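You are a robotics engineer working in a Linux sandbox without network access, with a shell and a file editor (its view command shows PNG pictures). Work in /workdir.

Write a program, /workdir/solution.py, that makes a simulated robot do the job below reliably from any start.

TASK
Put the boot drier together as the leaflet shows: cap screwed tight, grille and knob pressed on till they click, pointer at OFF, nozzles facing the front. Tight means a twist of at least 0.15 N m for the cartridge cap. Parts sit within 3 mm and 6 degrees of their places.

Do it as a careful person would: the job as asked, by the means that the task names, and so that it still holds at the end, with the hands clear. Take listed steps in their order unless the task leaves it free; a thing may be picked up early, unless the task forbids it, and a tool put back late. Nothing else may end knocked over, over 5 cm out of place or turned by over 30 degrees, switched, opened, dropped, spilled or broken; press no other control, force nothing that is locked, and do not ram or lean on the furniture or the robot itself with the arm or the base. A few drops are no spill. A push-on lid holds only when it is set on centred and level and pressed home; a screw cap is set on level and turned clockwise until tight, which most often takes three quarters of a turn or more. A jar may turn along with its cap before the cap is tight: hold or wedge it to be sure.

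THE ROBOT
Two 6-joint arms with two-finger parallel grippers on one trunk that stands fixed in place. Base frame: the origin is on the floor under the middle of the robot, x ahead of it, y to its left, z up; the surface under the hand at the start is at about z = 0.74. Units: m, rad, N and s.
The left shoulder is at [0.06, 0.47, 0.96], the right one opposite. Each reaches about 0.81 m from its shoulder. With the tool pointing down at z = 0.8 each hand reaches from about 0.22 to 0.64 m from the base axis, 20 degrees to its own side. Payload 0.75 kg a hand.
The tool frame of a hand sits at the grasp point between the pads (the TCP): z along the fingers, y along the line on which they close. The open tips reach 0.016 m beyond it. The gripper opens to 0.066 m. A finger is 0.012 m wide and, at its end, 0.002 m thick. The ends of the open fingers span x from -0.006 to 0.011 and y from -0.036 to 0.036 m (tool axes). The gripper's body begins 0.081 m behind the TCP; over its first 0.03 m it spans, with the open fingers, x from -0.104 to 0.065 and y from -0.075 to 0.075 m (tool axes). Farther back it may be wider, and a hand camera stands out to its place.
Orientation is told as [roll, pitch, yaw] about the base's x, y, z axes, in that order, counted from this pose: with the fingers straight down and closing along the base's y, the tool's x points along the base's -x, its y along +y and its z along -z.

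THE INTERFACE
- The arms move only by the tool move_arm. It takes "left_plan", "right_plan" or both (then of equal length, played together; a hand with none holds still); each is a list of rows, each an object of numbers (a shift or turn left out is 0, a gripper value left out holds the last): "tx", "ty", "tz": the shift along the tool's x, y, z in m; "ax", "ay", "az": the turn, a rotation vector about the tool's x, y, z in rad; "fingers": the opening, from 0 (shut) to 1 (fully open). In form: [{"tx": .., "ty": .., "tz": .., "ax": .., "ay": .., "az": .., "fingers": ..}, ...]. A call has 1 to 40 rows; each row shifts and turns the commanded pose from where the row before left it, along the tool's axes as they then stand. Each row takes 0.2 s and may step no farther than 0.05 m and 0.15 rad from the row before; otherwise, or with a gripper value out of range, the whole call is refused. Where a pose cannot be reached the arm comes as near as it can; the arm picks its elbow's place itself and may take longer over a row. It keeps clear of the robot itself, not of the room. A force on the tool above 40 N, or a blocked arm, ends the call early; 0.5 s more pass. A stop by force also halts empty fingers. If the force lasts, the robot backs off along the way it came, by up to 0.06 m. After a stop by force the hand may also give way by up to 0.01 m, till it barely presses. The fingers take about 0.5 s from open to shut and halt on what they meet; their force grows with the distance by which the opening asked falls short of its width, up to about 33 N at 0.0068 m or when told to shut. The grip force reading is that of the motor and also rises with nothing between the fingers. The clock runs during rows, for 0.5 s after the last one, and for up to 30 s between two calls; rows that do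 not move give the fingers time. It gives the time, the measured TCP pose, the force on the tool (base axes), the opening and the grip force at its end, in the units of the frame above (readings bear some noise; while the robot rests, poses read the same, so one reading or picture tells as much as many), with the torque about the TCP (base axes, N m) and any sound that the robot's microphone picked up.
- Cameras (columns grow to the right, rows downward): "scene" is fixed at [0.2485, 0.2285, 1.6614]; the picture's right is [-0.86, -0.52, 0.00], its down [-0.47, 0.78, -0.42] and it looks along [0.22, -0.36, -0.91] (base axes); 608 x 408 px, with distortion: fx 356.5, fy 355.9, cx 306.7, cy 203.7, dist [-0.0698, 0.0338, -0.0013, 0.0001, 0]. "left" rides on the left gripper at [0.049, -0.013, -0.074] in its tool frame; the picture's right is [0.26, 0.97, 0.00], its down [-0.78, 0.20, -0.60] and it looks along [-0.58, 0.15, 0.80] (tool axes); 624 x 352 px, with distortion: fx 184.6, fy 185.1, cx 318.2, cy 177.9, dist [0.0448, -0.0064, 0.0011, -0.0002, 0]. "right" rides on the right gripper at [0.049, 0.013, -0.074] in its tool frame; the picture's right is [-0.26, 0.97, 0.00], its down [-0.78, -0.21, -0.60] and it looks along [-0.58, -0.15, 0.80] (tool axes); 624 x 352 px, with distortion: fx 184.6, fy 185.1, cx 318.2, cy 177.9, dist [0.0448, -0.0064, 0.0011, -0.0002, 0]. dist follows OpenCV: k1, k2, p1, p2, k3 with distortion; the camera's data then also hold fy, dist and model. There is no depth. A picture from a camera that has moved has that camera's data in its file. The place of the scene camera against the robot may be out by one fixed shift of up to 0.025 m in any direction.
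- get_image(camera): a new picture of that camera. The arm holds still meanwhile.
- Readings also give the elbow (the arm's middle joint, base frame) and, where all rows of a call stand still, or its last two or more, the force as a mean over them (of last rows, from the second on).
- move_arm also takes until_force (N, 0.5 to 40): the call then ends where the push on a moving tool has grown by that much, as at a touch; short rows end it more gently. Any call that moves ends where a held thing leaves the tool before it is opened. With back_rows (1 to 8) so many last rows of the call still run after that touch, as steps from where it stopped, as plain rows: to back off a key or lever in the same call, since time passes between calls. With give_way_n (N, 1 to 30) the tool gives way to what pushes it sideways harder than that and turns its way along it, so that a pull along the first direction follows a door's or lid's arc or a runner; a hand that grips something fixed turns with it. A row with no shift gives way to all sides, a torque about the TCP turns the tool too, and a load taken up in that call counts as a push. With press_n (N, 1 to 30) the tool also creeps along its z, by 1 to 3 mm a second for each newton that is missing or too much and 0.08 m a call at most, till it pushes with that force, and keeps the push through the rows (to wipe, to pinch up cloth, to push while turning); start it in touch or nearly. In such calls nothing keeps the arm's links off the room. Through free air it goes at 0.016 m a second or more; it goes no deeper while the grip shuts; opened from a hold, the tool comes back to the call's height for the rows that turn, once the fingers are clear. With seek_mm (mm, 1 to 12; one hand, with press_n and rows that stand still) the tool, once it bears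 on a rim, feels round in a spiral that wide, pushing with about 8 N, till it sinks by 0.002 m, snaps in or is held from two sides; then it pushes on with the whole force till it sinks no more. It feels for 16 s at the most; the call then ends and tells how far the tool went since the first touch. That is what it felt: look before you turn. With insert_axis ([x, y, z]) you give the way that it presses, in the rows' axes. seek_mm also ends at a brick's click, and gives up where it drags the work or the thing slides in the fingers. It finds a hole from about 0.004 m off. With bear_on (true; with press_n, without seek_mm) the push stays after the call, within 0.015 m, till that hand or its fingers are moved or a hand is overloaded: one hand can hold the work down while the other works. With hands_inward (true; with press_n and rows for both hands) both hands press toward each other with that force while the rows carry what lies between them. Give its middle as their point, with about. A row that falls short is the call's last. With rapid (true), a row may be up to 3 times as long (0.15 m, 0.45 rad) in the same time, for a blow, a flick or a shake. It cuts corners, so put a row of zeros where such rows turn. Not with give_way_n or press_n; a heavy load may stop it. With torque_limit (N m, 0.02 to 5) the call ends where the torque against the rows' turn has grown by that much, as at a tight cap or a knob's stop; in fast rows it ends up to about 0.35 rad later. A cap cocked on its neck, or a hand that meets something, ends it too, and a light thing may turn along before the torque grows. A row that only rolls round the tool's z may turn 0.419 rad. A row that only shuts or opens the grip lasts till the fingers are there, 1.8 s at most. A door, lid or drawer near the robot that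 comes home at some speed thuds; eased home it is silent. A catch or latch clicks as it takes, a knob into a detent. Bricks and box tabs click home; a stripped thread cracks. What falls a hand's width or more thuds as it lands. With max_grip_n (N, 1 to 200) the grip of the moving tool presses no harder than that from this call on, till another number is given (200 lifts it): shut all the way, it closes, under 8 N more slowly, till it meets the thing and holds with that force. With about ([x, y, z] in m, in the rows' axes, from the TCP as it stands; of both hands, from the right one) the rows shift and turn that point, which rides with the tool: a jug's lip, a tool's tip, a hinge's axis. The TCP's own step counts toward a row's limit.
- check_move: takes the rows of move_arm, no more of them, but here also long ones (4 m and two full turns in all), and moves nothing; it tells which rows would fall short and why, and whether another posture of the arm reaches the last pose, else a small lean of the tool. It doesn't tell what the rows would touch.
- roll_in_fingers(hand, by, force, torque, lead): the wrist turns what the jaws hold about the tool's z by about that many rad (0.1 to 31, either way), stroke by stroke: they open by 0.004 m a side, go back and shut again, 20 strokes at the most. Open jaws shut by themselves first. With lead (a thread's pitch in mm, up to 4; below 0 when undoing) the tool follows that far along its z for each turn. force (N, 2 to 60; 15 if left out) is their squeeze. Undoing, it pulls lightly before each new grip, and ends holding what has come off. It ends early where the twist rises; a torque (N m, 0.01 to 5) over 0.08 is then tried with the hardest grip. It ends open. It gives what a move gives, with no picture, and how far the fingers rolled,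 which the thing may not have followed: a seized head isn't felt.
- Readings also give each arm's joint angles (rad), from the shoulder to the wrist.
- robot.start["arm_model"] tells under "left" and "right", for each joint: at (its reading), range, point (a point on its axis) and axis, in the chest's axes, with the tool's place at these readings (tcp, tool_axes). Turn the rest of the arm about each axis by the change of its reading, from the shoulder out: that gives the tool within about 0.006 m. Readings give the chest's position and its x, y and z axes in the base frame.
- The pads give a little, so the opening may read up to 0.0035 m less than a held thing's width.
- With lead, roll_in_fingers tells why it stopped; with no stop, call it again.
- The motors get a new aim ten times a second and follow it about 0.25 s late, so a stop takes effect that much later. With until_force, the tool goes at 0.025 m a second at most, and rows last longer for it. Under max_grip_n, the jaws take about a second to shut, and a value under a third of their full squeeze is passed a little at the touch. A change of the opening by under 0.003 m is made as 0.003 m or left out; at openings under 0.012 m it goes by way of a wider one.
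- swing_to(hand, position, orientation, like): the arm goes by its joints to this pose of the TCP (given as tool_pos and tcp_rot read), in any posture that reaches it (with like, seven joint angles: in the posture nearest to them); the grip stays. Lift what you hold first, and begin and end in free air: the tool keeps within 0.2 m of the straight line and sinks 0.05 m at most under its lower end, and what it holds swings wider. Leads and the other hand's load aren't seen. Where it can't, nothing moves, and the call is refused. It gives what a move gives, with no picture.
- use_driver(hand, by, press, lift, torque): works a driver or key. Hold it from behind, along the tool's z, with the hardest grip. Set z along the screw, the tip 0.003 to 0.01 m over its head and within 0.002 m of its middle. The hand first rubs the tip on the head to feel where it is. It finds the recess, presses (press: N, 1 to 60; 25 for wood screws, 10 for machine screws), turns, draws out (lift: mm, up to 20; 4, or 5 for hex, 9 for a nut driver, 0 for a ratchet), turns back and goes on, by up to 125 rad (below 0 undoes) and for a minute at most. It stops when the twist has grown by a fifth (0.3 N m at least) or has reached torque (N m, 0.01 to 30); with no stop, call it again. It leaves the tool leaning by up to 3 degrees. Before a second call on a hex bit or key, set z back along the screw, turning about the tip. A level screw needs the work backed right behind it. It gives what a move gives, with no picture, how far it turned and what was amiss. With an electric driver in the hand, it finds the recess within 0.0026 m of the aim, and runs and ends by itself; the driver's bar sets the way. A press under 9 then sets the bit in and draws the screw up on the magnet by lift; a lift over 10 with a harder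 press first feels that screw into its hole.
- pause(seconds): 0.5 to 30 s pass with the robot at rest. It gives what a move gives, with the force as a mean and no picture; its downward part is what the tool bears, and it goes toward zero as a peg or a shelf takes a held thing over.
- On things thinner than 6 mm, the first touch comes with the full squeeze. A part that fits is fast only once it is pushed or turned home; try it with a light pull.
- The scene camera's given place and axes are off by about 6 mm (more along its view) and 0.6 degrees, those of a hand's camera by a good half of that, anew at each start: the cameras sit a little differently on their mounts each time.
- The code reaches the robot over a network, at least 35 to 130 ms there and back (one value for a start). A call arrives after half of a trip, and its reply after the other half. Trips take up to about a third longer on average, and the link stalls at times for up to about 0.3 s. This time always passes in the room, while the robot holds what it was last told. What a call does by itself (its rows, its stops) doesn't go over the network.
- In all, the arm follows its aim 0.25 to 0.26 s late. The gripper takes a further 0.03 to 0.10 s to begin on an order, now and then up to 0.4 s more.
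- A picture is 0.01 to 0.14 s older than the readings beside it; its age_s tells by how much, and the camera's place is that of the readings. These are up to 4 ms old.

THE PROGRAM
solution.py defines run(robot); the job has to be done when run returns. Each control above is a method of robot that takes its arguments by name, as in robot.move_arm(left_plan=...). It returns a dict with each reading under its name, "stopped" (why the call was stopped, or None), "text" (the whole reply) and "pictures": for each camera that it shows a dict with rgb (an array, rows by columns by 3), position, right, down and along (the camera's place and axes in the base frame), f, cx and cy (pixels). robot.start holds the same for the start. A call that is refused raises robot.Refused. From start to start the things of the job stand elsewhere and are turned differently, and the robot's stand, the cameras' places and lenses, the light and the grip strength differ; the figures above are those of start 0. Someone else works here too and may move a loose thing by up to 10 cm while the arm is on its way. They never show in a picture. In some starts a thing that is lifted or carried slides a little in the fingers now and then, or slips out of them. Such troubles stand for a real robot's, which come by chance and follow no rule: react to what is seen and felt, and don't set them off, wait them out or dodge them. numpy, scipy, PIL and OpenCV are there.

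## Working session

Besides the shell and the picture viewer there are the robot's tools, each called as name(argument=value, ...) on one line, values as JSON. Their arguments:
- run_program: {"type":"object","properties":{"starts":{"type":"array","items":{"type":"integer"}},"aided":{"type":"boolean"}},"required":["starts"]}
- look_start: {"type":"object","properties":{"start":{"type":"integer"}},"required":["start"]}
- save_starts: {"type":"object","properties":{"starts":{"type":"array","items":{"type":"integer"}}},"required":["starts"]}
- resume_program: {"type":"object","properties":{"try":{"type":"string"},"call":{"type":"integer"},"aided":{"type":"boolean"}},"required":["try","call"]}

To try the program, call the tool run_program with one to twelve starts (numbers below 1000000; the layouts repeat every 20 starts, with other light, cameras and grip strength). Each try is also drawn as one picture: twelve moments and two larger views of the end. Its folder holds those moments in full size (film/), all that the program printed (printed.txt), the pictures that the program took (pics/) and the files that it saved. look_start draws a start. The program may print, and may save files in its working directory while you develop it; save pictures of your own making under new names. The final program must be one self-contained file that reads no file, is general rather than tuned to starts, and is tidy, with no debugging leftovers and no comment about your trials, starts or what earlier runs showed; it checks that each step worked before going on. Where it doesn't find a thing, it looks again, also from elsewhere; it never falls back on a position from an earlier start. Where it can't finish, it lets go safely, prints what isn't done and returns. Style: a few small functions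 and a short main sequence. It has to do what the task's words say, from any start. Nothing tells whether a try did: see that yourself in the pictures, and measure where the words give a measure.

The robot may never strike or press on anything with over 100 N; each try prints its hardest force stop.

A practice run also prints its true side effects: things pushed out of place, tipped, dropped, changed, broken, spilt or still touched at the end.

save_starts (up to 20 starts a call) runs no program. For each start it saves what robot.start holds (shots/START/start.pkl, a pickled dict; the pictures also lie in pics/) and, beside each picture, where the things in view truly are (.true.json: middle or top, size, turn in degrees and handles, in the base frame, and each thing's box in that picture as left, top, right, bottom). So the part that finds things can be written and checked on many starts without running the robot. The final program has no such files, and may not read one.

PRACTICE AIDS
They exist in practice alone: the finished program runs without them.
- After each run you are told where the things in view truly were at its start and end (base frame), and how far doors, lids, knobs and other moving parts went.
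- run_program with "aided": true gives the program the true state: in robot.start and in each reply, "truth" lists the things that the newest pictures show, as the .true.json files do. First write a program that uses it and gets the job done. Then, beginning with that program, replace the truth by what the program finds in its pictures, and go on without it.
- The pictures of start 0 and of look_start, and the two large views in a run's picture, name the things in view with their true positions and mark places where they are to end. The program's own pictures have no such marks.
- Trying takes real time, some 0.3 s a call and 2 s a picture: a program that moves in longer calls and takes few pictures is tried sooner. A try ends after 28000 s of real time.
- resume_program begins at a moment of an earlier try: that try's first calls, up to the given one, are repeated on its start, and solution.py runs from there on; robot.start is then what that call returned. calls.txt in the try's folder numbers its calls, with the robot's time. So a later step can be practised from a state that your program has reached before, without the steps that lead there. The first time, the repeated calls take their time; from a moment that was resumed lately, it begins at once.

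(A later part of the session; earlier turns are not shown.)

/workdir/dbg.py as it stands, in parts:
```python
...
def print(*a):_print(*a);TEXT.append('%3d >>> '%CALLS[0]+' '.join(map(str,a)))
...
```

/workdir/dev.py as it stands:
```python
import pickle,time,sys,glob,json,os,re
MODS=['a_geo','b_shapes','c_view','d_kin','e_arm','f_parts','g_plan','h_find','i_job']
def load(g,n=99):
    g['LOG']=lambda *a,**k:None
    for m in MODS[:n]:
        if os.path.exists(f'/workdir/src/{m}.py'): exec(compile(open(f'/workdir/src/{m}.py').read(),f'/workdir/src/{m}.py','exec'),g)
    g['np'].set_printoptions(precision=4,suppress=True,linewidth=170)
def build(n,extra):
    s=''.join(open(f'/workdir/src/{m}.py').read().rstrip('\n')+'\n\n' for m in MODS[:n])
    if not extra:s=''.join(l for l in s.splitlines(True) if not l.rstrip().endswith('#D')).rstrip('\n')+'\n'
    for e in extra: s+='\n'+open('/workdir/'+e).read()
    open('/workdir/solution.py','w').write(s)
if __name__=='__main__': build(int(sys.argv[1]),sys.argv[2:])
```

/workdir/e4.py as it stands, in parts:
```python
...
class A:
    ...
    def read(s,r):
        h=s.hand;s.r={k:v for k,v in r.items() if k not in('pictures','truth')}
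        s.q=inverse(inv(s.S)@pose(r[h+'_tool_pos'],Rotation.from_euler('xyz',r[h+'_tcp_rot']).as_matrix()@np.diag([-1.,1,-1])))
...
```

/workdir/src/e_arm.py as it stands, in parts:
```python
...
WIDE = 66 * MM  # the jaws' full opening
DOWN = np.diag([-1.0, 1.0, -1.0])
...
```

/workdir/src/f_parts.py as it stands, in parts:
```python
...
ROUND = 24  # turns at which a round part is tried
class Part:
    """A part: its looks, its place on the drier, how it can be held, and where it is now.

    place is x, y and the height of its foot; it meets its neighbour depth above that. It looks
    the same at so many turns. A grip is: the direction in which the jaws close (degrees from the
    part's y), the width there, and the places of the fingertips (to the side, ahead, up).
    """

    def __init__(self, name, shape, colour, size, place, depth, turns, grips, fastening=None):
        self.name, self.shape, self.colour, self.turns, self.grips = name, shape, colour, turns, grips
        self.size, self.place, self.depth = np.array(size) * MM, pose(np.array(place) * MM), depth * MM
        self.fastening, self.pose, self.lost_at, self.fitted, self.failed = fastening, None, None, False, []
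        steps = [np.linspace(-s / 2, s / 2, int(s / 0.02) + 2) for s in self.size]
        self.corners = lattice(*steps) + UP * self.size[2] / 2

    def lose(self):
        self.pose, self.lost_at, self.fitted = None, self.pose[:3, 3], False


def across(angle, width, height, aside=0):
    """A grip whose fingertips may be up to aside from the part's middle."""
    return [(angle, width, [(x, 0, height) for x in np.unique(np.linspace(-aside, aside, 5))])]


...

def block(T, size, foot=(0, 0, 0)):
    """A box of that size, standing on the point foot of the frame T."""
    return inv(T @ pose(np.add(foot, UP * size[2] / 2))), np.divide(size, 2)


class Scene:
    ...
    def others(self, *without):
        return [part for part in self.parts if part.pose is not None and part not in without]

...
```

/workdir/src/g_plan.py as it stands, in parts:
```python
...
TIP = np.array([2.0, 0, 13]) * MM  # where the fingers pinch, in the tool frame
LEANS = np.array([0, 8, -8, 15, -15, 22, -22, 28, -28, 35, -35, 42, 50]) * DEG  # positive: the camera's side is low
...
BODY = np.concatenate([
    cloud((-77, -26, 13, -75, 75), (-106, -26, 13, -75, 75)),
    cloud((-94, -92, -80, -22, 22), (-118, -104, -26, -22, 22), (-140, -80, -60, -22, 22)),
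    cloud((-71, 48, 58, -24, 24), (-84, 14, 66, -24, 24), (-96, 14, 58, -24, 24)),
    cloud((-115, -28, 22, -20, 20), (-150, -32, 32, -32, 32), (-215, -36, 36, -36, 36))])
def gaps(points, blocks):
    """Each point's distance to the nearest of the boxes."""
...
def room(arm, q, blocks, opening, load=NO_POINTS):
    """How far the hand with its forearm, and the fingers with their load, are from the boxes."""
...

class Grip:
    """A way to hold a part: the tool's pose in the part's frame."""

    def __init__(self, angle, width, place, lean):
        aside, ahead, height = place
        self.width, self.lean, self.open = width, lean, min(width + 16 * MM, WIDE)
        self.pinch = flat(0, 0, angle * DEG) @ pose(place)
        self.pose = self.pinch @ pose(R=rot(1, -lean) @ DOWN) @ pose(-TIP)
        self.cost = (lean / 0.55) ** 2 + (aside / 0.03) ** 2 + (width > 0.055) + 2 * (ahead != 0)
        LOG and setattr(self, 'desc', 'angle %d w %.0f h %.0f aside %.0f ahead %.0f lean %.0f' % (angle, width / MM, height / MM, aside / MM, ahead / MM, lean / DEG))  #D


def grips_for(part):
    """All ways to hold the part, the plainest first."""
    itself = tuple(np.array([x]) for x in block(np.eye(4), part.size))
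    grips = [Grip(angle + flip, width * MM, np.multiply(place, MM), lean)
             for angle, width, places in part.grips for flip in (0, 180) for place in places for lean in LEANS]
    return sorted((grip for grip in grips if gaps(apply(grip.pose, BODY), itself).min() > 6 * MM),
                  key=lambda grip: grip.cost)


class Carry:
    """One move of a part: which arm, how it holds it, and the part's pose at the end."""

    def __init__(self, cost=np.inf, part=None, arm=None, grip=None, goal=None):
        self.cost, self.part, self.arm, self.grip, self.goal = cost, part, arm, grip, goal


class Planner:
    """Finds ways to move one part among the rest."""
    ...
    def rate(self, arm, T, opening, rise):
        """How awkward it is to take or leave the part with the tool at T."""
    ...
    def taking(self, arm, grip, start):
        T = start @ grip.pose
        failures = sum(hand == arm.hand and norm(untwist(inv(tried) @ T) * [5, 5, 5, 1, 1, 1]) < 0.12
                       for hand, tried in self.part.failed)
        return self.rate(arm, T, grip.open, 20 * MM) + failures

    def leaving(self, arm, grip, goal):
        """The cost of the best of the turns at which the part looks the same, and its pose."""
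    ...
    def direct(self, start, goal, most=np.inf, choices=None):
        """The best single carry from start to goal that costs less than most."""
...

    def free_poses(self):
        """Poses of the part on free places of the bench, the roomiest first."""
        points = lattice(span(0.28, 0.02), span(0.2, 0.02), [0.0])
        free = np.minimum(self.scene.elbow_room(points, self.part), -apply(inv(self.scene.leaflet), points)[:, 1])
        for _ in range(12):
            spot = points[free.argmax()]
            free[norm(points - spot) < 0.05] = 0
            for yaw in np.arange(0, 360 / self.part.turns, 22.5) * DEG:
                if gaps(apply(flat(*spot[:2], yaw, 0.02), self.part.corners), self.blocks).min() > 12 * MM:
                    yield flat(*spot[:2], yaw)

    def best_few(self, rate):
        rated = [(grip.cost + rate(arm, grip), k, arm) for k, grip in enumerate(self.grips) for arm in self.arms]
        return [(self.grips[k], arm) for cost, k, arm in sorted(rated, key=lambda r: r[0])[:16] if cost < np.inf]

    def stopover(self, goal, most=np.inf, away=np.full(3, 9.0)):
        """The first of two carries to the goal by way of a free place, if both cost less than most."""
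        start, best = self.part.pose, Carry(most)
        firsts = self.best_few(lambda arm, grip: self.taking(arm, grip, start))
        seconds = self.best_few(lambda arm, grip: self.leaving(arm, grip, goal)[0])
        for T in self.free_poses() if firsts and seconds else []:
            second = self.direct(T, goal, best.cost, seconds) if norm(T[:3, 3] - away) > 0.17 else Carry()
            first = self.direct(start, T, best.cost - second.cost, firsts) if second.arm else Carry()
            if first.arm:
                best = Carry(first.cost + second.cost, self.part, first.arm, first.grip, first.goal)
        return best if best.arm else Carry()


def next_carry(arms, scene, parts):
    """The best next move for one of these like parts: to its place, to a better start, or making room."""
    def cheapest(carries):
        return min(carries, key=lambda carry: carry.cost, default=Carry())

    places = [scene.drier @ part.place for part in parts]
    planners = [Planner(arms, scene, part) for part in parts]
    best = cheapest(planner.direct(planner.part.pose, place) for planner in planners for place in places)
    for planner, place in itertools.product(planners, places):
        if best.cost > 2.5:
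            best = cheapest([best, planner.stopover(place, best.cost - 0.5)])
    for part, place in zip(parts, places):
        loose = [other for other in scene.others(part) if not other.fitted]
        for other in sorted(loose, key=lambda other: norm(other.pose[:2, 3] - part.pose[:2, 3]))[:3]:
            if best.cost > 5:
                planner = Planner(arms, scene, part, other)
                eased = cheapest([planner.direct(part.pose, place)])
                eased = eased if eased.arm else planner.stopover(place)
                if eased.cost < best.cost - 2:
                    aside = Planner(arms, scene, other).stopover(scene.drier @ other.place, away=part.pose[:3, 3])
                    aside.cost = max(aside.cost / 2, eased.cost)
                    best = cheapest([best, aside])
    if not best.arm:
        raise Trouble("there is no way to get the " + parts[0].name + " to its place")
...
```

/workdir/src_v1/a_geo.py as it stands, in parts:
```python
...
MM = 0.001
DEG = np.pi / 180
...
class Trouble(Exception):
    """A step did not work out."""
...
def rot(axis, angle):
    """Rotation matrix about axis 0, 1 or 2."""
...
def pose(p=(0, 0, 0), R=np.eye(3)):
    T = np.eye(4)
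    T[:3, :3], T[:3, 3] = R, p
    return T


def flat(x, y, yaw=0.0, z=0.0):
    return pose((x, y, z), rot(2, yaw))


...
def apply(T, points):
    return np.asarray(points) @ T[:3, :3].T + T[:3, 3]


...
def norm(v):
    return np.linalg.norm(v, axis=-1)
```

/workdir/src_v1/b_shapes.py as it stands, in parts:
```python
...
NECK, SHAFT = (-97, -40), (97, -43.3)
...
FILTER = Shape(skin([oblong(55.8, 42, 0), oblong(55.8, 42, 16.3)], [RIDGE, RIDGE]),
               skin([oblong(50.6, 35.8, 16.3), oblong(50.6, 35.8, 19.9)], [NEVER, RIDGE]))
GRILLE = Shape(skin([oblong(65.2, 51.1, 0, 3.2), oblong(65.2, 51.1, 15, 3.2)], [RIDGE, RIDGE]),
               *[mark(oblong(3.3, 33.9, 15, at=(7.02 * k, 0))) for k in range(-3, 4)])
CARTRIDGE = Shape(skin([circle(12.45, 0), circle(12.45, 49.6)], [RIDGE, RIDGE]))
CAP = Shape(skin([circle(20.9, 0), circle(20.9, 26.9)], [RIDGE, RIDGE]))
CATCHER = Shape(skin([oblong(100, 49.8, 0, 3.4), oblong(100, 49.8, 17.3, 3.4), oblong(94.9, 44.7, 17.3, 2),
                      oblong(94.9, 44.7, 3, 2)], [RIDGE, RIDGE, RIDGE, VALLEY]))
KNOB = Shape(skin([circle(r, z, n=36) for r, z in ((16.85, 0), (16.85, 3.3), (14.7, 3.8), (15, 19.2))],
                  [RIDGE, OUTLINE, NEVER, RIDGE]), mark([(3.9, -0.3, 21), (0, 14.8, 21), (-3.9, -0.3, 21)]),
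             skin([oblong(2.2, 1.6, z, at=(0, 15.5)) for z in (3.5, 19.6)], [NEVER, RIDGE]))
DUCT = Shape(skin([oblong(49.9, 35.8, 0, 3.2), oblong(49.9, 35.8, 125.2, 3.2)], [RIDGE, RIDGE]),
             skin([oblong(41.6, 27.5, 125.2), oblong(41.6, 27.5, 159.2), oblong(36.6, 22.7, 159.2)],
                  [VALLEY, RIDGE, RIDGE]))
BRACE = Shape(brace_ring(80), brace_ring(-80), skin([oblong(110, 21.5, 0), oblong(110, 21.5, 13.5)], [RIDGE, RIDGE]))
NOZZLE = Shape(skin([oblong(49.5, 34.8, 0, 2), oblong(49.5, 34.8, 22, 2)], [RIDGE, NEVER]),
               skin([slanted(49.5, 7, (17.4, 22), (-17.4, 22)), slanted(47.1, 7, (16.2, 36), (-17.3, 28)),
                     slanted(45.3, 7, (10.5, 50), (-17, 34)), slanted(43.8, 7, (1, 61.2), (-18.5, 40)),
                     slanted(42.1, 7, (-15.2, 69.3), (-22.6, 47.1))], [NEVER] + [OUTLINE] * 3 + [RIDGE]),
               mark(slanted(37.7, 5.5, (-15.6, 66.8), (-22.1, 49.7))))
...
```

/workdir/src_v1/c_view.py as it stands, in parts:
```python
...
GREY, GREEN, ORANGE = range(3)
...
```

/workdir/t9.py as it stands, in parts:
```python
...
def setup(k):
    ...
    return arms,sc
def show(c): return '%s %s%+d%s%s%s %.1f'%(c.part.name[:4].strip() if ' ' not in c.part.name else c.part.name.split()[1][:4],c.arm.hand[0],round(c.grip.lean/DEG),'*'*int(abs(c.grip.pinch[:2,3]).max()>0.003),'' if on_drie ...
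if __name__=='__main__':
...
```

View /workdir/v/a.png

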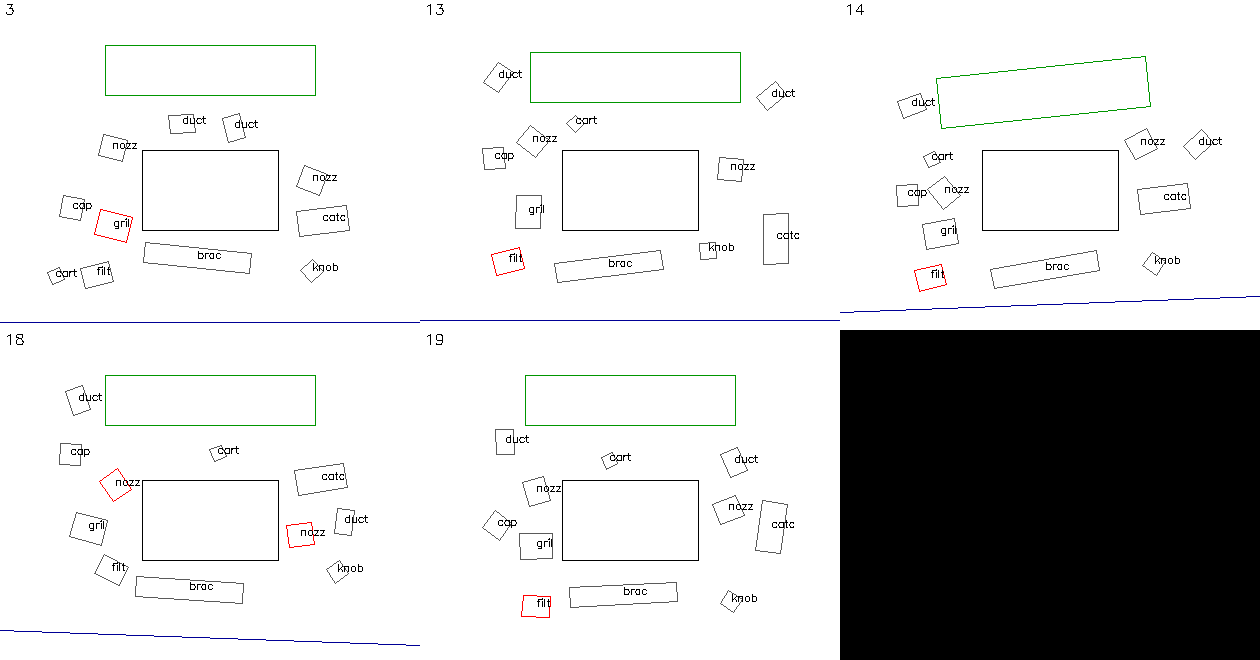

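```bash
cd /workdir && cat > t25.py <<'E'
from t9 import *
np.set_printoptions(precision=2)
def diag(k,name,idx=0,extra=()):
    arms,sc=setup(k)
    for p in sc.parts:
        if p.name==name:break
        p.pose=p.place;p.fitted=True
    part=[p for p in sc.parts if p.name==name][idx];pl=Planner(arms,sc,part)
    print('==',k,name)
    for lab,f in (('take',lambda a,g:pl.taking(a,g,part.pose)),('leave',lambda a,g:pl.leaving(a,g,part.place)[0])):
        r=sorted([(g.cost+f(a,g),a.hand,g.desc) for g in pl.grips for a in arms])
        print(' ',lab,sum(x[0]<np.inf for x in r),['%.1f %s %s'%x for x in r[:4] if x[0]<np.inf])
    print('  free',len(list(pl.free_poses())))
    return arms,sc,part,pl
if __name__=='__main__':
    for a in ((3,'grille'),(13,'filter'),(14,'filter'),(19,'filter'),(18,'shoe nozzle',1)):diag(*a)
E
python3 t25.py
```

```text
== 3 grille
  take 84 ['0.1 left angle 0 w 51 h 8 aside 0 ahead 0 lean 0', '0.2 left angle 180 w 51 h 8 aside 0 ahead 0 lean 0', '0.2 left angle 0 w 51 h 8 aside 0 ahead 0 lean -8', '0.2 left angle 0 w 51 h 8 aside 8 ahead 0 lean 0']
  leave 0 []
  free 88
== 13 filter
  take 158 ['0.1 left angle 0 w 42 h 14 aside 0 ahead 0 lean -8', '0.1 left angle 0 w 42 h 14 aside 6 ahead 0 lean -8', '0.1 left angle 0 w 42 h 14 aside -6 ahead 0 lean -8', '0.2 left angle 0 w 42 h 14 aside 0 ahead 0 lean 0']
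  leave 72 ['0.2 right angle 0 w 42 h 14 aside 0 ahead 0 lean 15', '0.2 right angle 180 w 42 h 14 aside 0 ahead 0 lean 15', '0.3 right angle 0 w 42 h 14 aside -6 ahead 0 lean 15', '0.3 right angle 180 w 42 h 14 aside -6 ahead 0 lean 15']
  free 96
== 14 filter
  take 61 ['1.3 left angle 270 w 56 h 14 aside 0 ahead 0 lean 8', '1.3 left angle 90 w 56 h 14 aside 0 ahead 0 lean -15', '1.3 left angle 270 w 56 h 14 aside -5 ahead 0 lean 8', '1.3 left angle 90 w 56 h 14 aside 5 ahead 0 lean -15']
  leave 106 ['0.1 right angle 0 w 42 h 14 aside 0 ahead 0 lean 8', '0.1 right angle 180 w 42 h 14 aside 0 ahead 0 lean 8', '0.1 right angle 0 w 42 h 14 aside -6 ahead 0 lean 8', '0.1 right angle 0 w 42 h 14 aside 6 ahead 0 lean 8']
  free 50
== 19 filter
  take 222 ['0.1 left angle 0 w 42 h 14 aside 0 ahead 0 lean -8', '0.1 left angle 0 w 42 h 14 aside 0 ahead 0 lean 0', '0.1 left angle 0 w 42 h 14 aside -6 ahead 0 lean -8', '0.1 left angle 0 w 42 h 14 aside 6 ahead 0 lean -8']
  leave 0 []
  free 96
== 18 shoe nozzle
  take 0 []
  leave 12 ['0.2 right angle 90 w 50 h 12 aside 0 ahead 0 lean 15', '0.2 right angle 90 w 50 h 12 aside 0 ahead 0 lean 8', '0.3 right angle 270 w 50 h 12 aside 0 ahead 0 lean -8', '0.3 right angle 270 w 50 h 12 aside 0 ahead 0 lean -15']
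  free 192
```

```bash
cd /workdir && cat > ed.py <<'E'
def sub(f,a,b):
    f=f if '.' in f else [x for x in __import__('glob').glob('/workdir/src/*.py') if x.split('/')[-1][0]==f][0]
    s=open(f).read();assert s.count(a)==1,(f,a,s.count(a));open(f,'w').write(s.replace(a,b))
def block(f,a,b,new):
    f=f if '.' in f else [x for x in __import__('glob').glob('/workdir/src/*.py') if x.split('/')[-1][0]==f][0]
    s=open(f).read();i=s.index(a);j=s.index(b,i) if b else len(s);open(f,'w').write(s[:i]+new+s[j:])
E
python3 - <<'E'
from ed import *
block('g','class Grip:','class Carry:','''class Grip:
    """A way to hold a part: the tool's pose in the part's frame, and the opening to come with."""

    def __init__(self, angle, width, place, cost, lean, spare):
        aside, ahead, height = place
        self.width, self.lean, self.open = width, lean, min(width + spare, WIDE)
        self.pinch = flat(0, 0, angle * DEG) @ pose((aside, ahead, height + 4 * MM * np.sin(abs(lean))))
        self.pose = self.pinch @ pose(R=rot(1, -lean) @ DOWN) @ pose(-TIP)
        self.cost = cost + (lean / 0.55) ** 2 + (aside / 0.03) ** 2 + 1.5 * (spare < 10 * MM)
        self.desc = 'angle %d w %.0f h %.0f aside %.0f ahead %.0f lean %.0f open %.0f' % (angle, width / MM, height / MM, aside / MM, ahead / MM, lean / DEG, self.open / MM)  #D


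def grips_for(part):
    """All ways to hold the part, the plainest first."""
    itself = tuple(np.array([x]) for x in block(np.eye(4), part.size))
    grips = [Grip(angle + flip, width * MM, np.multiply(place, MM), cost, lean, spare * MM)
             for angle, width, place, cost in part.grips for flip in (0, 180) for lean in LEANS for spare in (16, 8)]
    return sorted((grip for grip in grips if gaps(apply(grip.pose, BODY), itself).min() > 6 * MM),
                  key=lambda grip: grip.cost)


''')
block('g','    def best_few(self',None,'''    def best_few(self, rate):
        """The cheapest pairs of a grip and an arm by that rating, with their costs; some for each arm."""
        few = []
        for arm in self.arms:
            rated = sorted(((grip.cost + rate(arm, grip), grip, arm) for grip in self.grips), key=lambda r: r[0])
            few += [r for r in rated[:16] if r[0] < np.inf]
        return sorted(few, key=lambda r: r[0])

    def ends(self, goal):
        """The best ways to take the part where it is, and to leave it at the goal."""
        return (self.best_few(lambda arm, grip: self.taking(arm, grip, self.part.pose)),
                self.best_few(lambda arm, grip: self.leaving(arm, grip, goal)[0]))

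    def stopover(self, goal, most=np.inf, shun=()):
        """The first of two carries to the goal by way of a free place, if both cost less than most."""
        start, best = self.part.pose, Carry(most)
        firsts, seconds = ([(grip, arm) for _, grip, arm in few] for few in self.ends(goal))
        for T in self.free_poses(shun) if firsts and seconds else []:
            second = self.direct(T, goal, best.cost, seconds)
            first = self.direct(start, T, best.cost - second.cost, firsts) if second.arm else Carry()
            if first.arm:
                best = Carry(first.cost + second.cost, self.part, first.arm, first.grip, first.goal)
        return best if best.arm else Carry()


def cheapest(carries):
    return min(carries, key=lambda carry: carry.cost, default=Carry())


def making_room(arms, scene, part, place):
    """The best move for one of the loose parts that keep the hand from this part or from its place."""
    def cost_without(others):
        return sum(few[0][0] if few else 99 for few in Planner(arms, scene, part, *others).ends(place))

    ends = np.array([part.pose[:2, 3], place[:2, 3]])
    near = [other for other in scene.others(part) if not other.fitted and norm(ends - other.pose[:2, 3]).min() < 0.16]
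    least = cost_without(near)
    for other in list(near):
        if cost_without(set(near) - {other}) < least + 1:
            near.remove(other)
    return cheapest(Planner(arms, scene, other).stopover(scene.drier @ other.place, shun=ends) for other in near)


def next_carry(arms, scene, parts):
    """The best next move for one of these like parts: to its place, to a better start, or making room."""
    places = [scene.drier @ part.place for part in parts]
    planners = [Planner(arms, scene, part) for part in parts]
    best = cheapest(planner.direct(planner.part.pose, place) for planner in planners for place in places)
    for planner, place in itertools.product(planners, places):
        if best.cost > 2.5:
            best = cheapest([best, planner.stopover(place, best.cost - 0.5)])
    for part, place in zip(parts, places):
        if best.cost > 5:
            best = cheapest([best, making_room(arms, scene, part, place)])
    if not best.arm:
        raise Trouble("there is no way to get the " + parts[0].name + " to its place")
    return best
''')
sub('g','''    def free_poses(self):
        """Poses of the part on free places of the bench, the roomiest first."""
''','''    def free_poses(self, shun=()):
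        """Poses of the part on free places of the bench, the roomiest first, away from the points to shun."""
''')
sub('g','''        for _ in range(12):
            spot''','''        for point in shun:
            free[norm(points[:, :2] - point) < 0.17] = 0
        for _ in range(12):
            spot''')
block('f','def across(','def block(','''def across(angle, width, height, aside=0, cost=0):
    """Grips whose fingertips are up to aside from the part's middle."""
    return [(angle, width, (x, 0, height), cost) for x in np.unique(np.linspace(-aside, aside, 5))]


def all_round(width, *place):
    return [(angle, width, place, 0) for angle in range(0, 180, 360 // ROUND)]


def parts_in_order():
    duct_grips = across(0, 27.5, 140) + across(90, 41.6, 140) + across(0, 36, 110) + across(90, 50, 110)
    nozzle_grips = across(90, 49.5, 12) + across(90, 46.5, 36, cost=1.5)
    return [
        Part("filter", FILTER, GREY, (56, 42, 20), (0, 40.1, 50), 10, 2,
             across(0, 42, 14, 12) + across(90, 56, 14, 10, cost=1)),
        Part("grille", GRILLE, GREY, (65, 51, 15), (0, 40.1, 60.3), 10.2, 2, across(0, 51, 8, 15), "click"),
        Part("cartridge", CARTRIDGE, GREEN, (25, 25, 50), (*NECK, 30), 40, ROUND, all_round(25, 0, 0, 44)),
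        Part("cap", CAP, GREEN, (42, 42, 27), (*NECK, 60.5), 9.5, ROUND, all_round(42, -2, 0, 17), "screw"),
        Part("drip catcher", CATCHER, GREY, (100, 50, 18), (0, -40, 53.5), 6.5, 2, across(0, 50, 13, 25)),
        Part("knob", KNOB, ORANGE, (32, 32, 20), (*SHAFT, 61), 9, 1, all_round(31.5, 0, 0, 10), "click"),
        *[Part("air duct", DUCT, GREY, (50, 36, 159), (x, 40.1, 34), 26, 2, duct_grips) for x in (-80, 80)],
        Part("brace", BRACE, GREY, (214, 40, 14), (0, 40.1, 159), 34, 2,
             across(0, 21.5, 7, 30) + [(90, 5, (0, end, 7), 2) for end in (104.4, -104.4)]),
        *[Part("shoe nozzle", NOZZLE, ORANGE, (50, 44, 69), (x, 40.1, 172), 21, 1, nozzle_grips) for x in (-80, 80)]]


''')
sub('f','''part's y), the width there, and the places of the fingertips (to the side, ahead, up).''','''part's y), the width there, the fingertips' place (to the side, ahead, up), and its cost.''')
E
(OMP_NUM_THREADS=1 timeout 570 python3 t9.py 0 1 2 3 4 5 6 7 8 9 > o1.txt 2>&1 & OMP_NUM_THREADS=1 timeout 570 python3 t9.py 10 11 12 13 14 15 16 17 18 19 > o2.txt 2>&1; wait; cat o1.txt o2.txt)
```

```text
 0 gril l-22* 2.1 | cap l-15 VIA 0.4 | brac r-28* 2.4 |  11s
 1 (no cartridge) filt l+0* 3.0 | gril l+0* 1.5 | brac l-8* VIA 2.9 |  15s
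 2 filt l+15* 2.6 | brac r+0* VIA 2.9 |  25s
 3 filt l-22* 1.6 | duct r+28 VIA 1.0 | NONE grille | brac r+22* 2.0 |  37s
 4 nozz r+8 VIA 0.4 |  23s
 5 brac l+22 1.5 |  7s
 6 brac l+0* VIA 3.1 |  12s
 7 gril l+0 VIA 0.4 | duct l+35 1.7 | nozz l+15 VIA 2.9 | nozz l-35 1.7 |  21s
 8 filt l-15* 1.5 | brac r+8* VIA 3.8 |  12s
 9 duct l+42 1.9 | nozz r+15 VIA 2.1 | nozz r-35 1.7 |  16s
10 brac l+0* VIA 2.6 | nozz r+22 1.9 |  11s
11 duct l+15 VIA 1.9 |  43s
12 brac l+0* VIA 2.8 |  12s
13  6s
14 filt l-22* 1.9 | brac r-8* VIA 2.8 | nozz l+0 VIA 0.6 |  25s
15 gril l-15 VIA 0.9 | nozz l+0 VIA 2.3 | nozz l-35 1.6 |  36s
16 brac r+8* VIA 2.8 |  11s
17 gril l+35* 1.6 | cap l-8 VIA 0.2 | brac r-22* 1.7 | nozz r+22 2.0 |  10s
18 brac l+0* VIA 3.0 | nozz r+15 2.2 |  14s
19 gril l+28* 1.8 | cart l+35 1.6 | brac r+0 VIA 2.1 | brac r-35* 1.9 |  10s
```

```bash
cd /workdir && python3 - <<'E'
from ed import *
sub('g','''    def stopover(self, goal, most=np.inf, shun=()):''','''    def aside(self, shun):
        """The best carry to a free place away from the points to shun."""
        firsts = [(grip, arm) for _, grip, arm in self.best_few(lambda arm, grip: self.taking(arm, grip, self.part.pose))]
        return cheapest(self.direct(self.part.pose, T, np.inf, firsts) for T in self.free_poses(shun) if firsts)

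    def stopover(self, goal, most=np.inf):''')
sub('g','for T in self.free_poses(shun) if firsts and seconds else []','for T in self.free_poses() if firsts and seconds else []')
sub('g','Planner(arms, scene, other).stopover(scene.drier @ other.place, shun=ends) for other in near','Planner(arms, scene, other).aside(ends) for other in near')
sub('g','point) < 0.17] = 0','point) < 0.15] = 0')
E
sed -i "s/'' if on_drier(c.goal) else ' VIA',''/'' if on_drier(c.goal) else ' VIA%d,%d'%tuple(c.goal[:2,3]*1000),''/" t9.py; python3 t9.py 3 11; python3 dev.py 9 dbg.py
```

```text
 3 filt l-22* 1.6 | duct r+28 VIA280,100 0.8 | NONE grille | brac r+22* 2.0 |  33s
11 duct l+15 VIA-280,-40 1.9 |  43s
```

```bash
cd /workdir && cat > t26.py <<'E'
from t9 import *
np.set_printoptions(precision=3)
arms,sc=setup(3);P=sc.parts
P[0].pose=P[0].place;P[0].fitted=True
print([(p.name,p.pose[:2,3]) for p in P[6:8]])
P[7].pose=flat(.28,.1)
pl=Planner(arms,sc,P[6]);f=pl.best_few(lambda a,g:pl.taking(a,g,P[6].pose));print([('%.1f'%c,a.hand,g.desc) for c,g,a in f[:5]])
ends=np.array([P[1].pose[:2,3],P[1].place[:2,3]]);print([T[:2,3] for T in pl.free_poses(ends)][::8])
for c,g,a in f[:3]:
  print([round(pl.leaving(a,g,T)[0],1) for T in pl.free_poses(ends)])
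E
python3 t26.py
```

```text
[('air duct', array([-0.057,  0.133])), ('air duct', array([0.047, 0.125]))]
[('1.2', 'left', 'angle 90 w 50 h 110 aside 0 ahead 0 lean -28 open 66'), ('1.2', 'left', 'angle 270 w 50 h 110 aside 0 ahead 0 lean 28 open 66'), ('1.3', 'left', 'angle 90 w 50 h 110 aside 0 ahead 0 lean -35 open 66'), ('1.3', 'left', 'angle 270 w 50 h 110 aside 0 ahead 0 lean 35 open 66'), ('1.3', 'left', 'angle 0 w 36 h 110 aside 0 ahead 0 lean -28 open 52')]
[array([-0.28,  0.12]), array([ 0.28, -0.2 ]), array([0.18, 0.12]), array([ 0.28, -0.14]), array([ 0.14, -0.2 ]), array([-0.28,  0.06]), array([-0.1, -0.2]), array([-0.12,  0.14]), array([0.12, 0.14]), array([0.28, 0.02]), array([-0.04, -0.2 ]), array([ 0.14, -0.14])]
[np.float64(0.4), np.float64(0.0), 0.0, 0.0, 0.0, 0.0, np.float64(0.3), inf, inf, inf, inf, inf, inf, inf, inf, inf, inf, inf, inf, inf, inf, inf, inf, inf, inf, inf, inf, inf, inf, inf, inf, inf, inf, inf, inf, np.float64(0.1), np.float64(0.2), np.float64(0.3), np.float64(0.1), np.float64(0.4), np.float64(0.4), np.float64(0.1), 0.0, 0.0, 0.0, np.float64(0.1), np.float64(0.4), inf, 0.0, 0.0, 0.0, 0.0, 0.0, 0.0, 0.0, 0.0, np.float64(0.1), np.float64(0.2), inf, inf, np.float64(0.1), np.float64(0.1), np.float64(0.3), np.float64(0.3), inf, inf, inf, inf, inf, inf, inf, inf, inf, inf, inf, inf, inf, inf, inf, inf, 0.0, 0.0, 0.0, np.float64(0.1), np.float64(0.4), inf, np.float64(0.4), np.float64(0.1), inf, inf, inf, inf, np.float64(0.2), inf, np.float64(0.2), inf]
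[np.float64(0.2), 0.0, 0.0, 0.0, 0.0, 0.0, np.float64(0.2), np.float64(0.3), inf, inf, inf, inf, inf, inf, inf, inf, inf, inf, inf, inf, inf, inf, inf, inf, inf, inf, inf, inf, inf, inf, inf, inf, inf, inf, inf, np.float64(0.0), np.float64(0.0), np.float64(0.0), np.float64(0.0), np.float64(0.5), np.float64(0.3), np.float64(0.1), 0.0, 0.0, 0.0, np.float64(0.1), np.float64(0.3), np.float64(0.4), 0.0, np.float64(0.0), 0.0, np.float64(0.1), np.float64(0.2), inf, np.float64(0.3), np.float64(0.1), 0.0, np.float64(0.2), inf, inf, np.float64(0.2), 0.0, np.float64(0.1), np.float64(0.1), inf, inf, inf, inf, inf, inf, inf, inf, inf, inf, inf, inf, inf, inf, inf, inf, 0.0, 0.0, 0.0, np.float64(0.1), np.float64(0.3), np.float64(0.4), np.float64(0.3), np.float64(0.1), inf, inf, inf, inf, np.float64(0.1), np.float64(0.0), np.float64(0.1), inf]
[np.float64(0.4), np.float64(0.1), 0.0, 0.0, np.float64(0.4), np.float64(0.5), np.float64(0.7), inf, inf, inf, inf, inf, inf, inf, inf, inf, inf, inf, inf, inf, inf, inf, inf, inf, inf, inf, inf, inf, inf, inf, inf, inf, inf, inf, np.float64(0.5), np.float64(0.0), np.float64(0.4), np.float64(0.5), np.float64(0.1), np.float64(0.1), np.float64(0.4), np.float64(0.1), 0.0, 0.0, np.float64(0.0), np.float64(0.5), np.float64(0.8), inf, 0.0, 0.0, 0.0, 0.0, np.float64(0.0), np.float64(0.2), np.float64(0.1), 0.0, np.float64(0.0), np.float64(0.0), inf, inf, np.float64(0.0), np.float64(0.1), np.float64(0.5), np.float64(0.5), inf, inf, inf, inf, inf, inf, inf, inf, inf, inf, inf, inf, inf, inf, inf, inf, 0.0, 0.0, 0.0, np.float64(0.1), np.float64(0.4), inf, np.float64(0.4), np.float64(0.1), inf, inf, inf, np.float64(0.1), np.float64(0.2), inf, np.float64(0.2), np.float64(0.2)]
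```

```bash
cd /workdir && python3 - <<'E'
from ed import *
sub('g','''        return sum(few[0][0] if few else 99 for few in Planner(arms, scene, part, *others).ends(place))
''','''        pairs = itertools.product(*Planner(arms, scene, part, *others).ends(place))
        return min((a[0] + b[0] + 3 * (a[2] is not b[2]) for a, b in pairs), default=99)
''')
E
python3 t9.py 3; python3 dev.py 9 dbg.py
```

```text
 3 filt l-22* 1.6 | duct l-28 VIA-280,120 1.2 | brac r+22* 2.0 |  25s
```

run_program(starts=[63,78,79,61])

```text
start 63: the program ran to its end; ended at 788 s after 383 calls; force stops 0; side effects: none; picture: runs/019_start63/film.png
truly, at the start (base frame, m): boot drier base middle [0.428, 0.002, 0.775], turned -90.0 degrees; pleated air filter middle [0.259, 0.228, 0.75], turned -76.0 degrees; scent cartridge middle [0.258, 0.311, 0.765], turned 112.0 degrees; drip catcher middle [0.367, -0.223, 0.749], turned -84.0 degrees; air duct middle [0.561, 0.059, 0.819], turned 94.0 degrees; shoe nozzle middle [0.513, 0.197, 0.774], turned -104.0 degrees; air duct middle [0.553, -0.045, 0.819], turned 15.0 degrees; shoe nozzle middle [0.448, -0.201, 0.774], turned 70.0 degrees; duct brace middle [0.293, 0.028, 0.747], turned -96.0 degrees; filter grille middle [0.357, 0.196, 0.747], turned -103.0 degrees; cartridge cap middle [0.393, 0.279, 0.753], turned -100.0 degrees; timer knob middle [0.267, -0.201, 0.75], turned -153.0 degrees; suede brush middle [0.368, -0.365, 0.749], turned -90.0 degrees; spare laces middle [0.445, -0.365, 0.748], turned -90.0 degrees; red polish tin middle [0.285, -0.365, 0.748], turned -90.0 degrees; suede eraser middle [0.522, -0.365, 0.748], turned -90.0 degrees
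truly, at the end (base frame, m): boot drier base middle [0.427, 0.002, 0.775], turned -90.0 degrees; pleated air filter middle [0.468, 0.002, 0.799], turned 91.0 degrees; drip catcher middle [0.388, 0.003, 0.802], turned -90.0 degrees; air duct middle [0.468, 0.082, 0.853], turned 90.0 degrees; shoe nozzle middle [0.465, 0.082, 0.947], turned -90.0 degrees; air duct middle [0.467, -0.078, 0.853], turned 90.0 degrees; shoe nozzle middle [0.465, -0.077, 0.947], turned -90.0 degrees; duct brace middle [0.467, 0.002, 0.906], turned -90.0 degrees; filter grille middle [0.467, 0.002, 0.808], turned 90.0 degrees; cartridge cap middle [0.388, 0.099, 0.814], turned 161.0 degrees; timer knob middle [0.383, -0.095, 0.811], turned -91.0 degrees; tongue of the washed left trainer middle [0.412, 0.502, 0.828], turned to -0.0 degrees (shut 0.0, open 50.0); green lace strap middle [0.295, 0.387, 0.757], turned -90.0 degrees; white lace strap middle [0.335, 0.387, 0.757], turned -90.0 degrees; red polish tin middle [0.285, -0.365, 0.748], turned -90.0 degrees; red lace strap middle [0.375, 0.387, 0.757], turned -90.0 degrees
truly, parts that move: tongue of the washed left trainer turns from 0 (shut) to 50 (open) degrees: -0 at the start, -0 to -0 on the way, -0 at the end; brown box left side turns from 90 (shut) to 0 (open) degrees: 0 at the start, 0 to 0 on the way, 0 at the end; brown box left front ear turns from 90 (shut) to 0 (open) degrees: -0 at the start, -0 to -0 on the way, -0 at the end
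calls 382 real 657 s
The boot drier is put together.

start 78: the program ran to its end; ended at 885 s after 408 calls; force stops 0; side effects: none; picture: runs/019_start78/film.png
truly, at the start (base frame, m): boot drier base middle [0.399, 0.01, 0.775], turned -88.0 degrees; pleated air filter middle [0.293, 0.204, 0.75], turned -115.0 degrees; scent cartridge middle [0.534, 0.0, 0.765], turned 115.0 degrees; drip catcher middle [0.489, -0.208, 0.749], turned -79.0 degrees; air duct middle [0.63, 0.283, 0.819], turned -159.0 degrees; shoe nozzle middle [0.463, 0.202, 0.774], turned -143.0 degrees; air duct middle [0.405, -0.258, 0.819], turned -5.0 degrees; shoe nozzle middle [0.376, -0.171, 0.774], turned -80.0 degrees; duct brace middle [0.259, 0.047, 0.747], turned -92.0 degrees; filter grille middle [0.374, 0.253, 0.747], turned -103.0 degrees; cartridge cap middle [0.522, 0.294, 0.753], turned -91.0 degrees; timer knob middle [0.305, -0.247, 0.75], turned -160.0 degrees; white lace strap middle [0.335, 0.387, 0.757], turned -90.0 degrees; green lace strap middle [0.295, 0.387, 0.757], turned -90.0 degrees; red lace strap middle [0.375, 0.387, 0.757], turned -90.0 degrees; blue lace strap middle [0.415, 0.387, 0.757], turned -90.0 degrees
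truly, at the end (base frame, m): boot drier base middle [0.398, 0.007, 0.775], turned -88.0 degrees; pleated air filter middle [0.439, 0.009, 0.799], turned 92.0 degrees; drip catcher middle [0.358, 0.006, 0.802], turned 92.0 degrees; air duct middle [0.436, 0.088, 0.853], turned 92.0 degrees; shoe nozzle middle [0.434, 0.088, 0.947], turned -88.0 degrees; air duct middle [0.442, -0.072, 0.853], turned -88.0 degrees; shoe nozzle middle [0.439, -0.072, 0.947], turned -88.0 degrees; duct brace middle [0.439, 0.008, 0.906], turned -88.0 degrees; filter grille middle [0.438, 0.009, 0.808], turned 92.0 degrees; cartridge cap middle [0.355, 0.103, 0.814], turned 170.0 degrees; timer knob middle [0.358, -0.091, 0.811], turned -85.0 degrees; tongue of the washed left trainer middle [0.412, 0.502, 0.828], turned to -0.0 degrees (shut 0.0, open 50.0); green lace strap middle [0.295, 0.387, 0.757], turned -90.0 degrees; white lace strap middle [0.335, 0.387, 0.757], turned -90.0 degrees; red polish tin middle [0.285, -0.365, 0.748], turned -90.0 degrees; red lace strap middle [0.375, 0.387, 0.757], turned -90.0 degrees
truly, parts that move: tongue of the washed left trainer turns from 0 (shut) to 50 (open) degrees: -0 at the start, -0 to -0 on the way, -0 at the end; brown box left front ear turns from 90 (shut) to 0 (open) degrees: -0 at the start, -0 to -0 on the way, -0 at the end; brown box left side turns from 90 (shut) to 0 (open) degrees: 0 at the start, 0 to 0 on the way, 0 at the end; brown box left back ear turns from 90 (shut) to 0 (open) degrees: 0 at the start, 0 to 0 on the way, 0 at the end; brown box left lid wing turns from 90 (shut) to 0 (open) degrees: 0 at the start, 0 to 0 on the way, 0 at the end
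Trying again: the brace is no longer where it was
Trying again: the brace is not in the fingers
calls 407 real 768 s
The boot drier is put together.

start 79: the program ran to its end; ended at 985 s after 503 calls; force stops 2, the hardest at 47 N; side effects: none; picture: runs/019_start79/film.png
truly, at the start (base frame, m): boot drier base middle [0.475, -0.017, 0.775], turned -88.0 degrees; pleated air filter middle [0.297, 0.165, 0.75], turned -91.0 degrees; scent cartridge middle [0.593, 0.029, 0.765], turned 117.0 degrees; drip catcher middle [0.471, -0.3, 0.749], turned 174.0 degrees; air duct middle [0.623, 0.239, 0.819], turned 4.0 degrees; shoe nozzle middle [0.527, 0.173, 0.774], turned -162.0 degrees; air duct middle [0.598, -0.22, 0.819], turned -154.0 degrees; shoe nozzle middle [0.503, -0.212, 0.774], turned -66.0 degrees; duct brace middle [0.326, -0.008, 0.747], turned -85.0 degrees; filter grille middle [0.417, 0.17, 0.747], turned -87.0 degrees; cartridge cap middle [0.456, 0.249, 0.753], turned 55.0 degrees; timer knob middle [0.32, -0.224, 0.75], turned -138.0 degrees; green lace strap middle [0.345, 0.337, 0.757], turned -90.0 degrees; white lace strap middle [0.385, 0.337, 0.757], turned -90.0 degrees; red lace strap middle [0.425, 0.337, 0.757], turned -90.0 degrees; blue lace strap middle [0.465, 0.337, 0.757], turned -90.0 degrees
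truly, at the end (base frame, m): boot drier base middle [0.475, -0.017, 0.775], turned -88.0 degrees; pleated air filter middle [0.516, -0.015, 0.799], turned -88.0 degrees; drip catcher middle [0.436, -0.019, 0.802], turned 92.0 degrees; air duct middle [0.512, 0.065, 0.853], turned -88.0 degrees; shoe nozzle middle [0.51, 0.064, 0.947], turned -88.0 degrees; air duct middle [0.519, -0.095, 0.853], turned -88.0 degrees; shoe nozzle middle [0.516, -0.095, 0.947], turned -88.0 degrees; duct brace middle [0.516, -0.015, 0.906], turned 92.0 degrees; filter grille middle [0.515, -0.015, 0.808], turned -89.0 degrees; cartridge cap middle [0.432, 0.079, 0.814], turned -26.0 degrees; timer knob middle [0.435, -0.115, 0.811], turned -89.0 degrees; tongue of the washed left trainer middle [0.462, 0.452, 0.828], turned to -0.0 degrees (shut 0.0, open 50.0); red polish tin middle [0.335, -0.415, 0.748], turned -90.0 degrees; green lace strap middle [0.345, 0.337, 0.757], turned -90.0 degrees; white lace strap middle [0.385, 0.337, 0.757], turned -90.0 degrees; brown box left front ear middle [0.361, -0.517, 0.741], turned to -0.0 degrees (shut 90.0, open 0.0)
truly, parts that move: tongue of the washed left trainer turns from 0 (shut) to 50 (open) degrees: -0 at the start, -0 to -0 on the way, -0 at the end; brown box left front ear turns from 90 (shut) to 0 (open) degrees: -0 at the start, -0 to -0 on the way, -0 at the end
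Trying again: the grille doesn't sit right for pressing
Trying again: the grille is not fast
Trying again: the knob is not in its place
calls 502 real 906 s
The boot drier is put together.

start 61: the program ran to its end; ended at 950 s after 472 calls; force stops 4, the hardest at 40 N; side effects: none; picture: runs/019_start61/film.png
truly, at the start (base frame, m): boot drier base middle [0.37, 0.054, 0.775], turned -89.0 degrees; pleated air filter middle [0.234, 0.344, 0.75], turned 92.0 degrees; scent cartridge middle [0.544, 0.34, 0.765], turned -81.0 degrees; drip catcher middle [0.331, -0.175, 0.749], turned 108.0 degrees; air duct middle [0.337, 0.347, 0.819], turned -177.0 degrees; shoe nozzle middle [0.394, 0.246, 0.774], turned 135.0 degrees; air duct middle [0.508, -0.201, 0.819], turned -139.0 degrees; shoe nozzle middle [0.414, -0.163, 0.774], turned -84.0 degrees; duct brace middle [0.237, 0.164, 0.747], turned -87.0 degrees; filter grille middle [0.309, 0.254, 0.747], turned -76.0 degrees; cartridge cap middle [0.446, 0.335, 0.753], turned 159.0 degrees; timer knob middle [0.219, -0.152, 0.75], turned -174.0 degrees; leaflet middle [0.59, 0.089, 0.88], turned -85.0 degrees; red polish tin middle [0.235, -0.315, 0.748], turned -90.0 degrees; suede brush middle [0.318, -0.315, 0.749], turned -90.0 degrees; spare laces middle [0.395, -0.315, 0.748], turned -90.0 degrees
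truly, at the end (base frame, m): boot drier base middle [0.37, 0.055, 0.775], turned -89.0 degrees; pleated air filter middle [0.41, 0.056, 0.799], turned 91.0 degrees; drip catcher middle [0.33, 0.054, 0.802], turned -89.0 degrees; air duct middle [0.408, 0.136, 0.853], turned 91.0 degrees; shoe nozzle middle [0.405, 0.135, 0.947], turned -89.0 degrees; air duct middle [0.411, -0.024, 0.853], turned -89.0 degrees; shoe nozzle middle [0.408, -0.024, 0.947], turned -89.0 degrees; duct brace middle [0.41, 0.056, 0.906], turned -89.0 degrees; filter grille middle [0.41, 0.056, 0.808], turned 91.0 degrees; cartridge cap middle [0.328, 0.151, 0.814], turned 74.0 degrees; timer knob middle [0.328, -0.043, 0.811], turned -88.0 degrees; tongue of the washed left trainer middle [0.362, 0.552, 0.828], turned to -0.0 degrees (shut 0.0, open 50.0); green lace strap middle [0.245, 0.437, 0.757], turned -90.0 degrees; white lace strap middle [0.285, 0.437, 0.757], turned -90.0 degrees; red lace strap middle [0.325, 0.437, 0.757], turned -90.0 degrees; brown box left front ear middle [0.26, -0.417, 0.741], turned to -0.0 degrees (shut 90.0, open 0.0)
truly, parts that move: tongue of the washed left trainer turns from 0 (shut) to 50 (open) degrees: -0 at the start, -0 to -0 on the way, -0 at the end; brown box left front ear turns from 90 (shut) to 0 (open) degrees: -0 at the start, -0 to -0 on the way, -0 at the end; brown box wall top turns from 90 (shut) to 0 (open) degrees: -0 at the start, -0 to -0 on the way, -0 at the end; brown box left back ear turns from 90 (shut) to 0 (open) degrees: 0 at the start, 0 to 0 on the way, 0 at the end; brown box left lid wing turns from 90 (shut) to 0 (open) degrees: 0 at the start, 0 to 0 on the way, 0 at the end
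Trying again: the filter doesn't go in
Trying again: the knob doesn't sit right for pressing
calls 471 real 864 s
The boot drier is put together.
```

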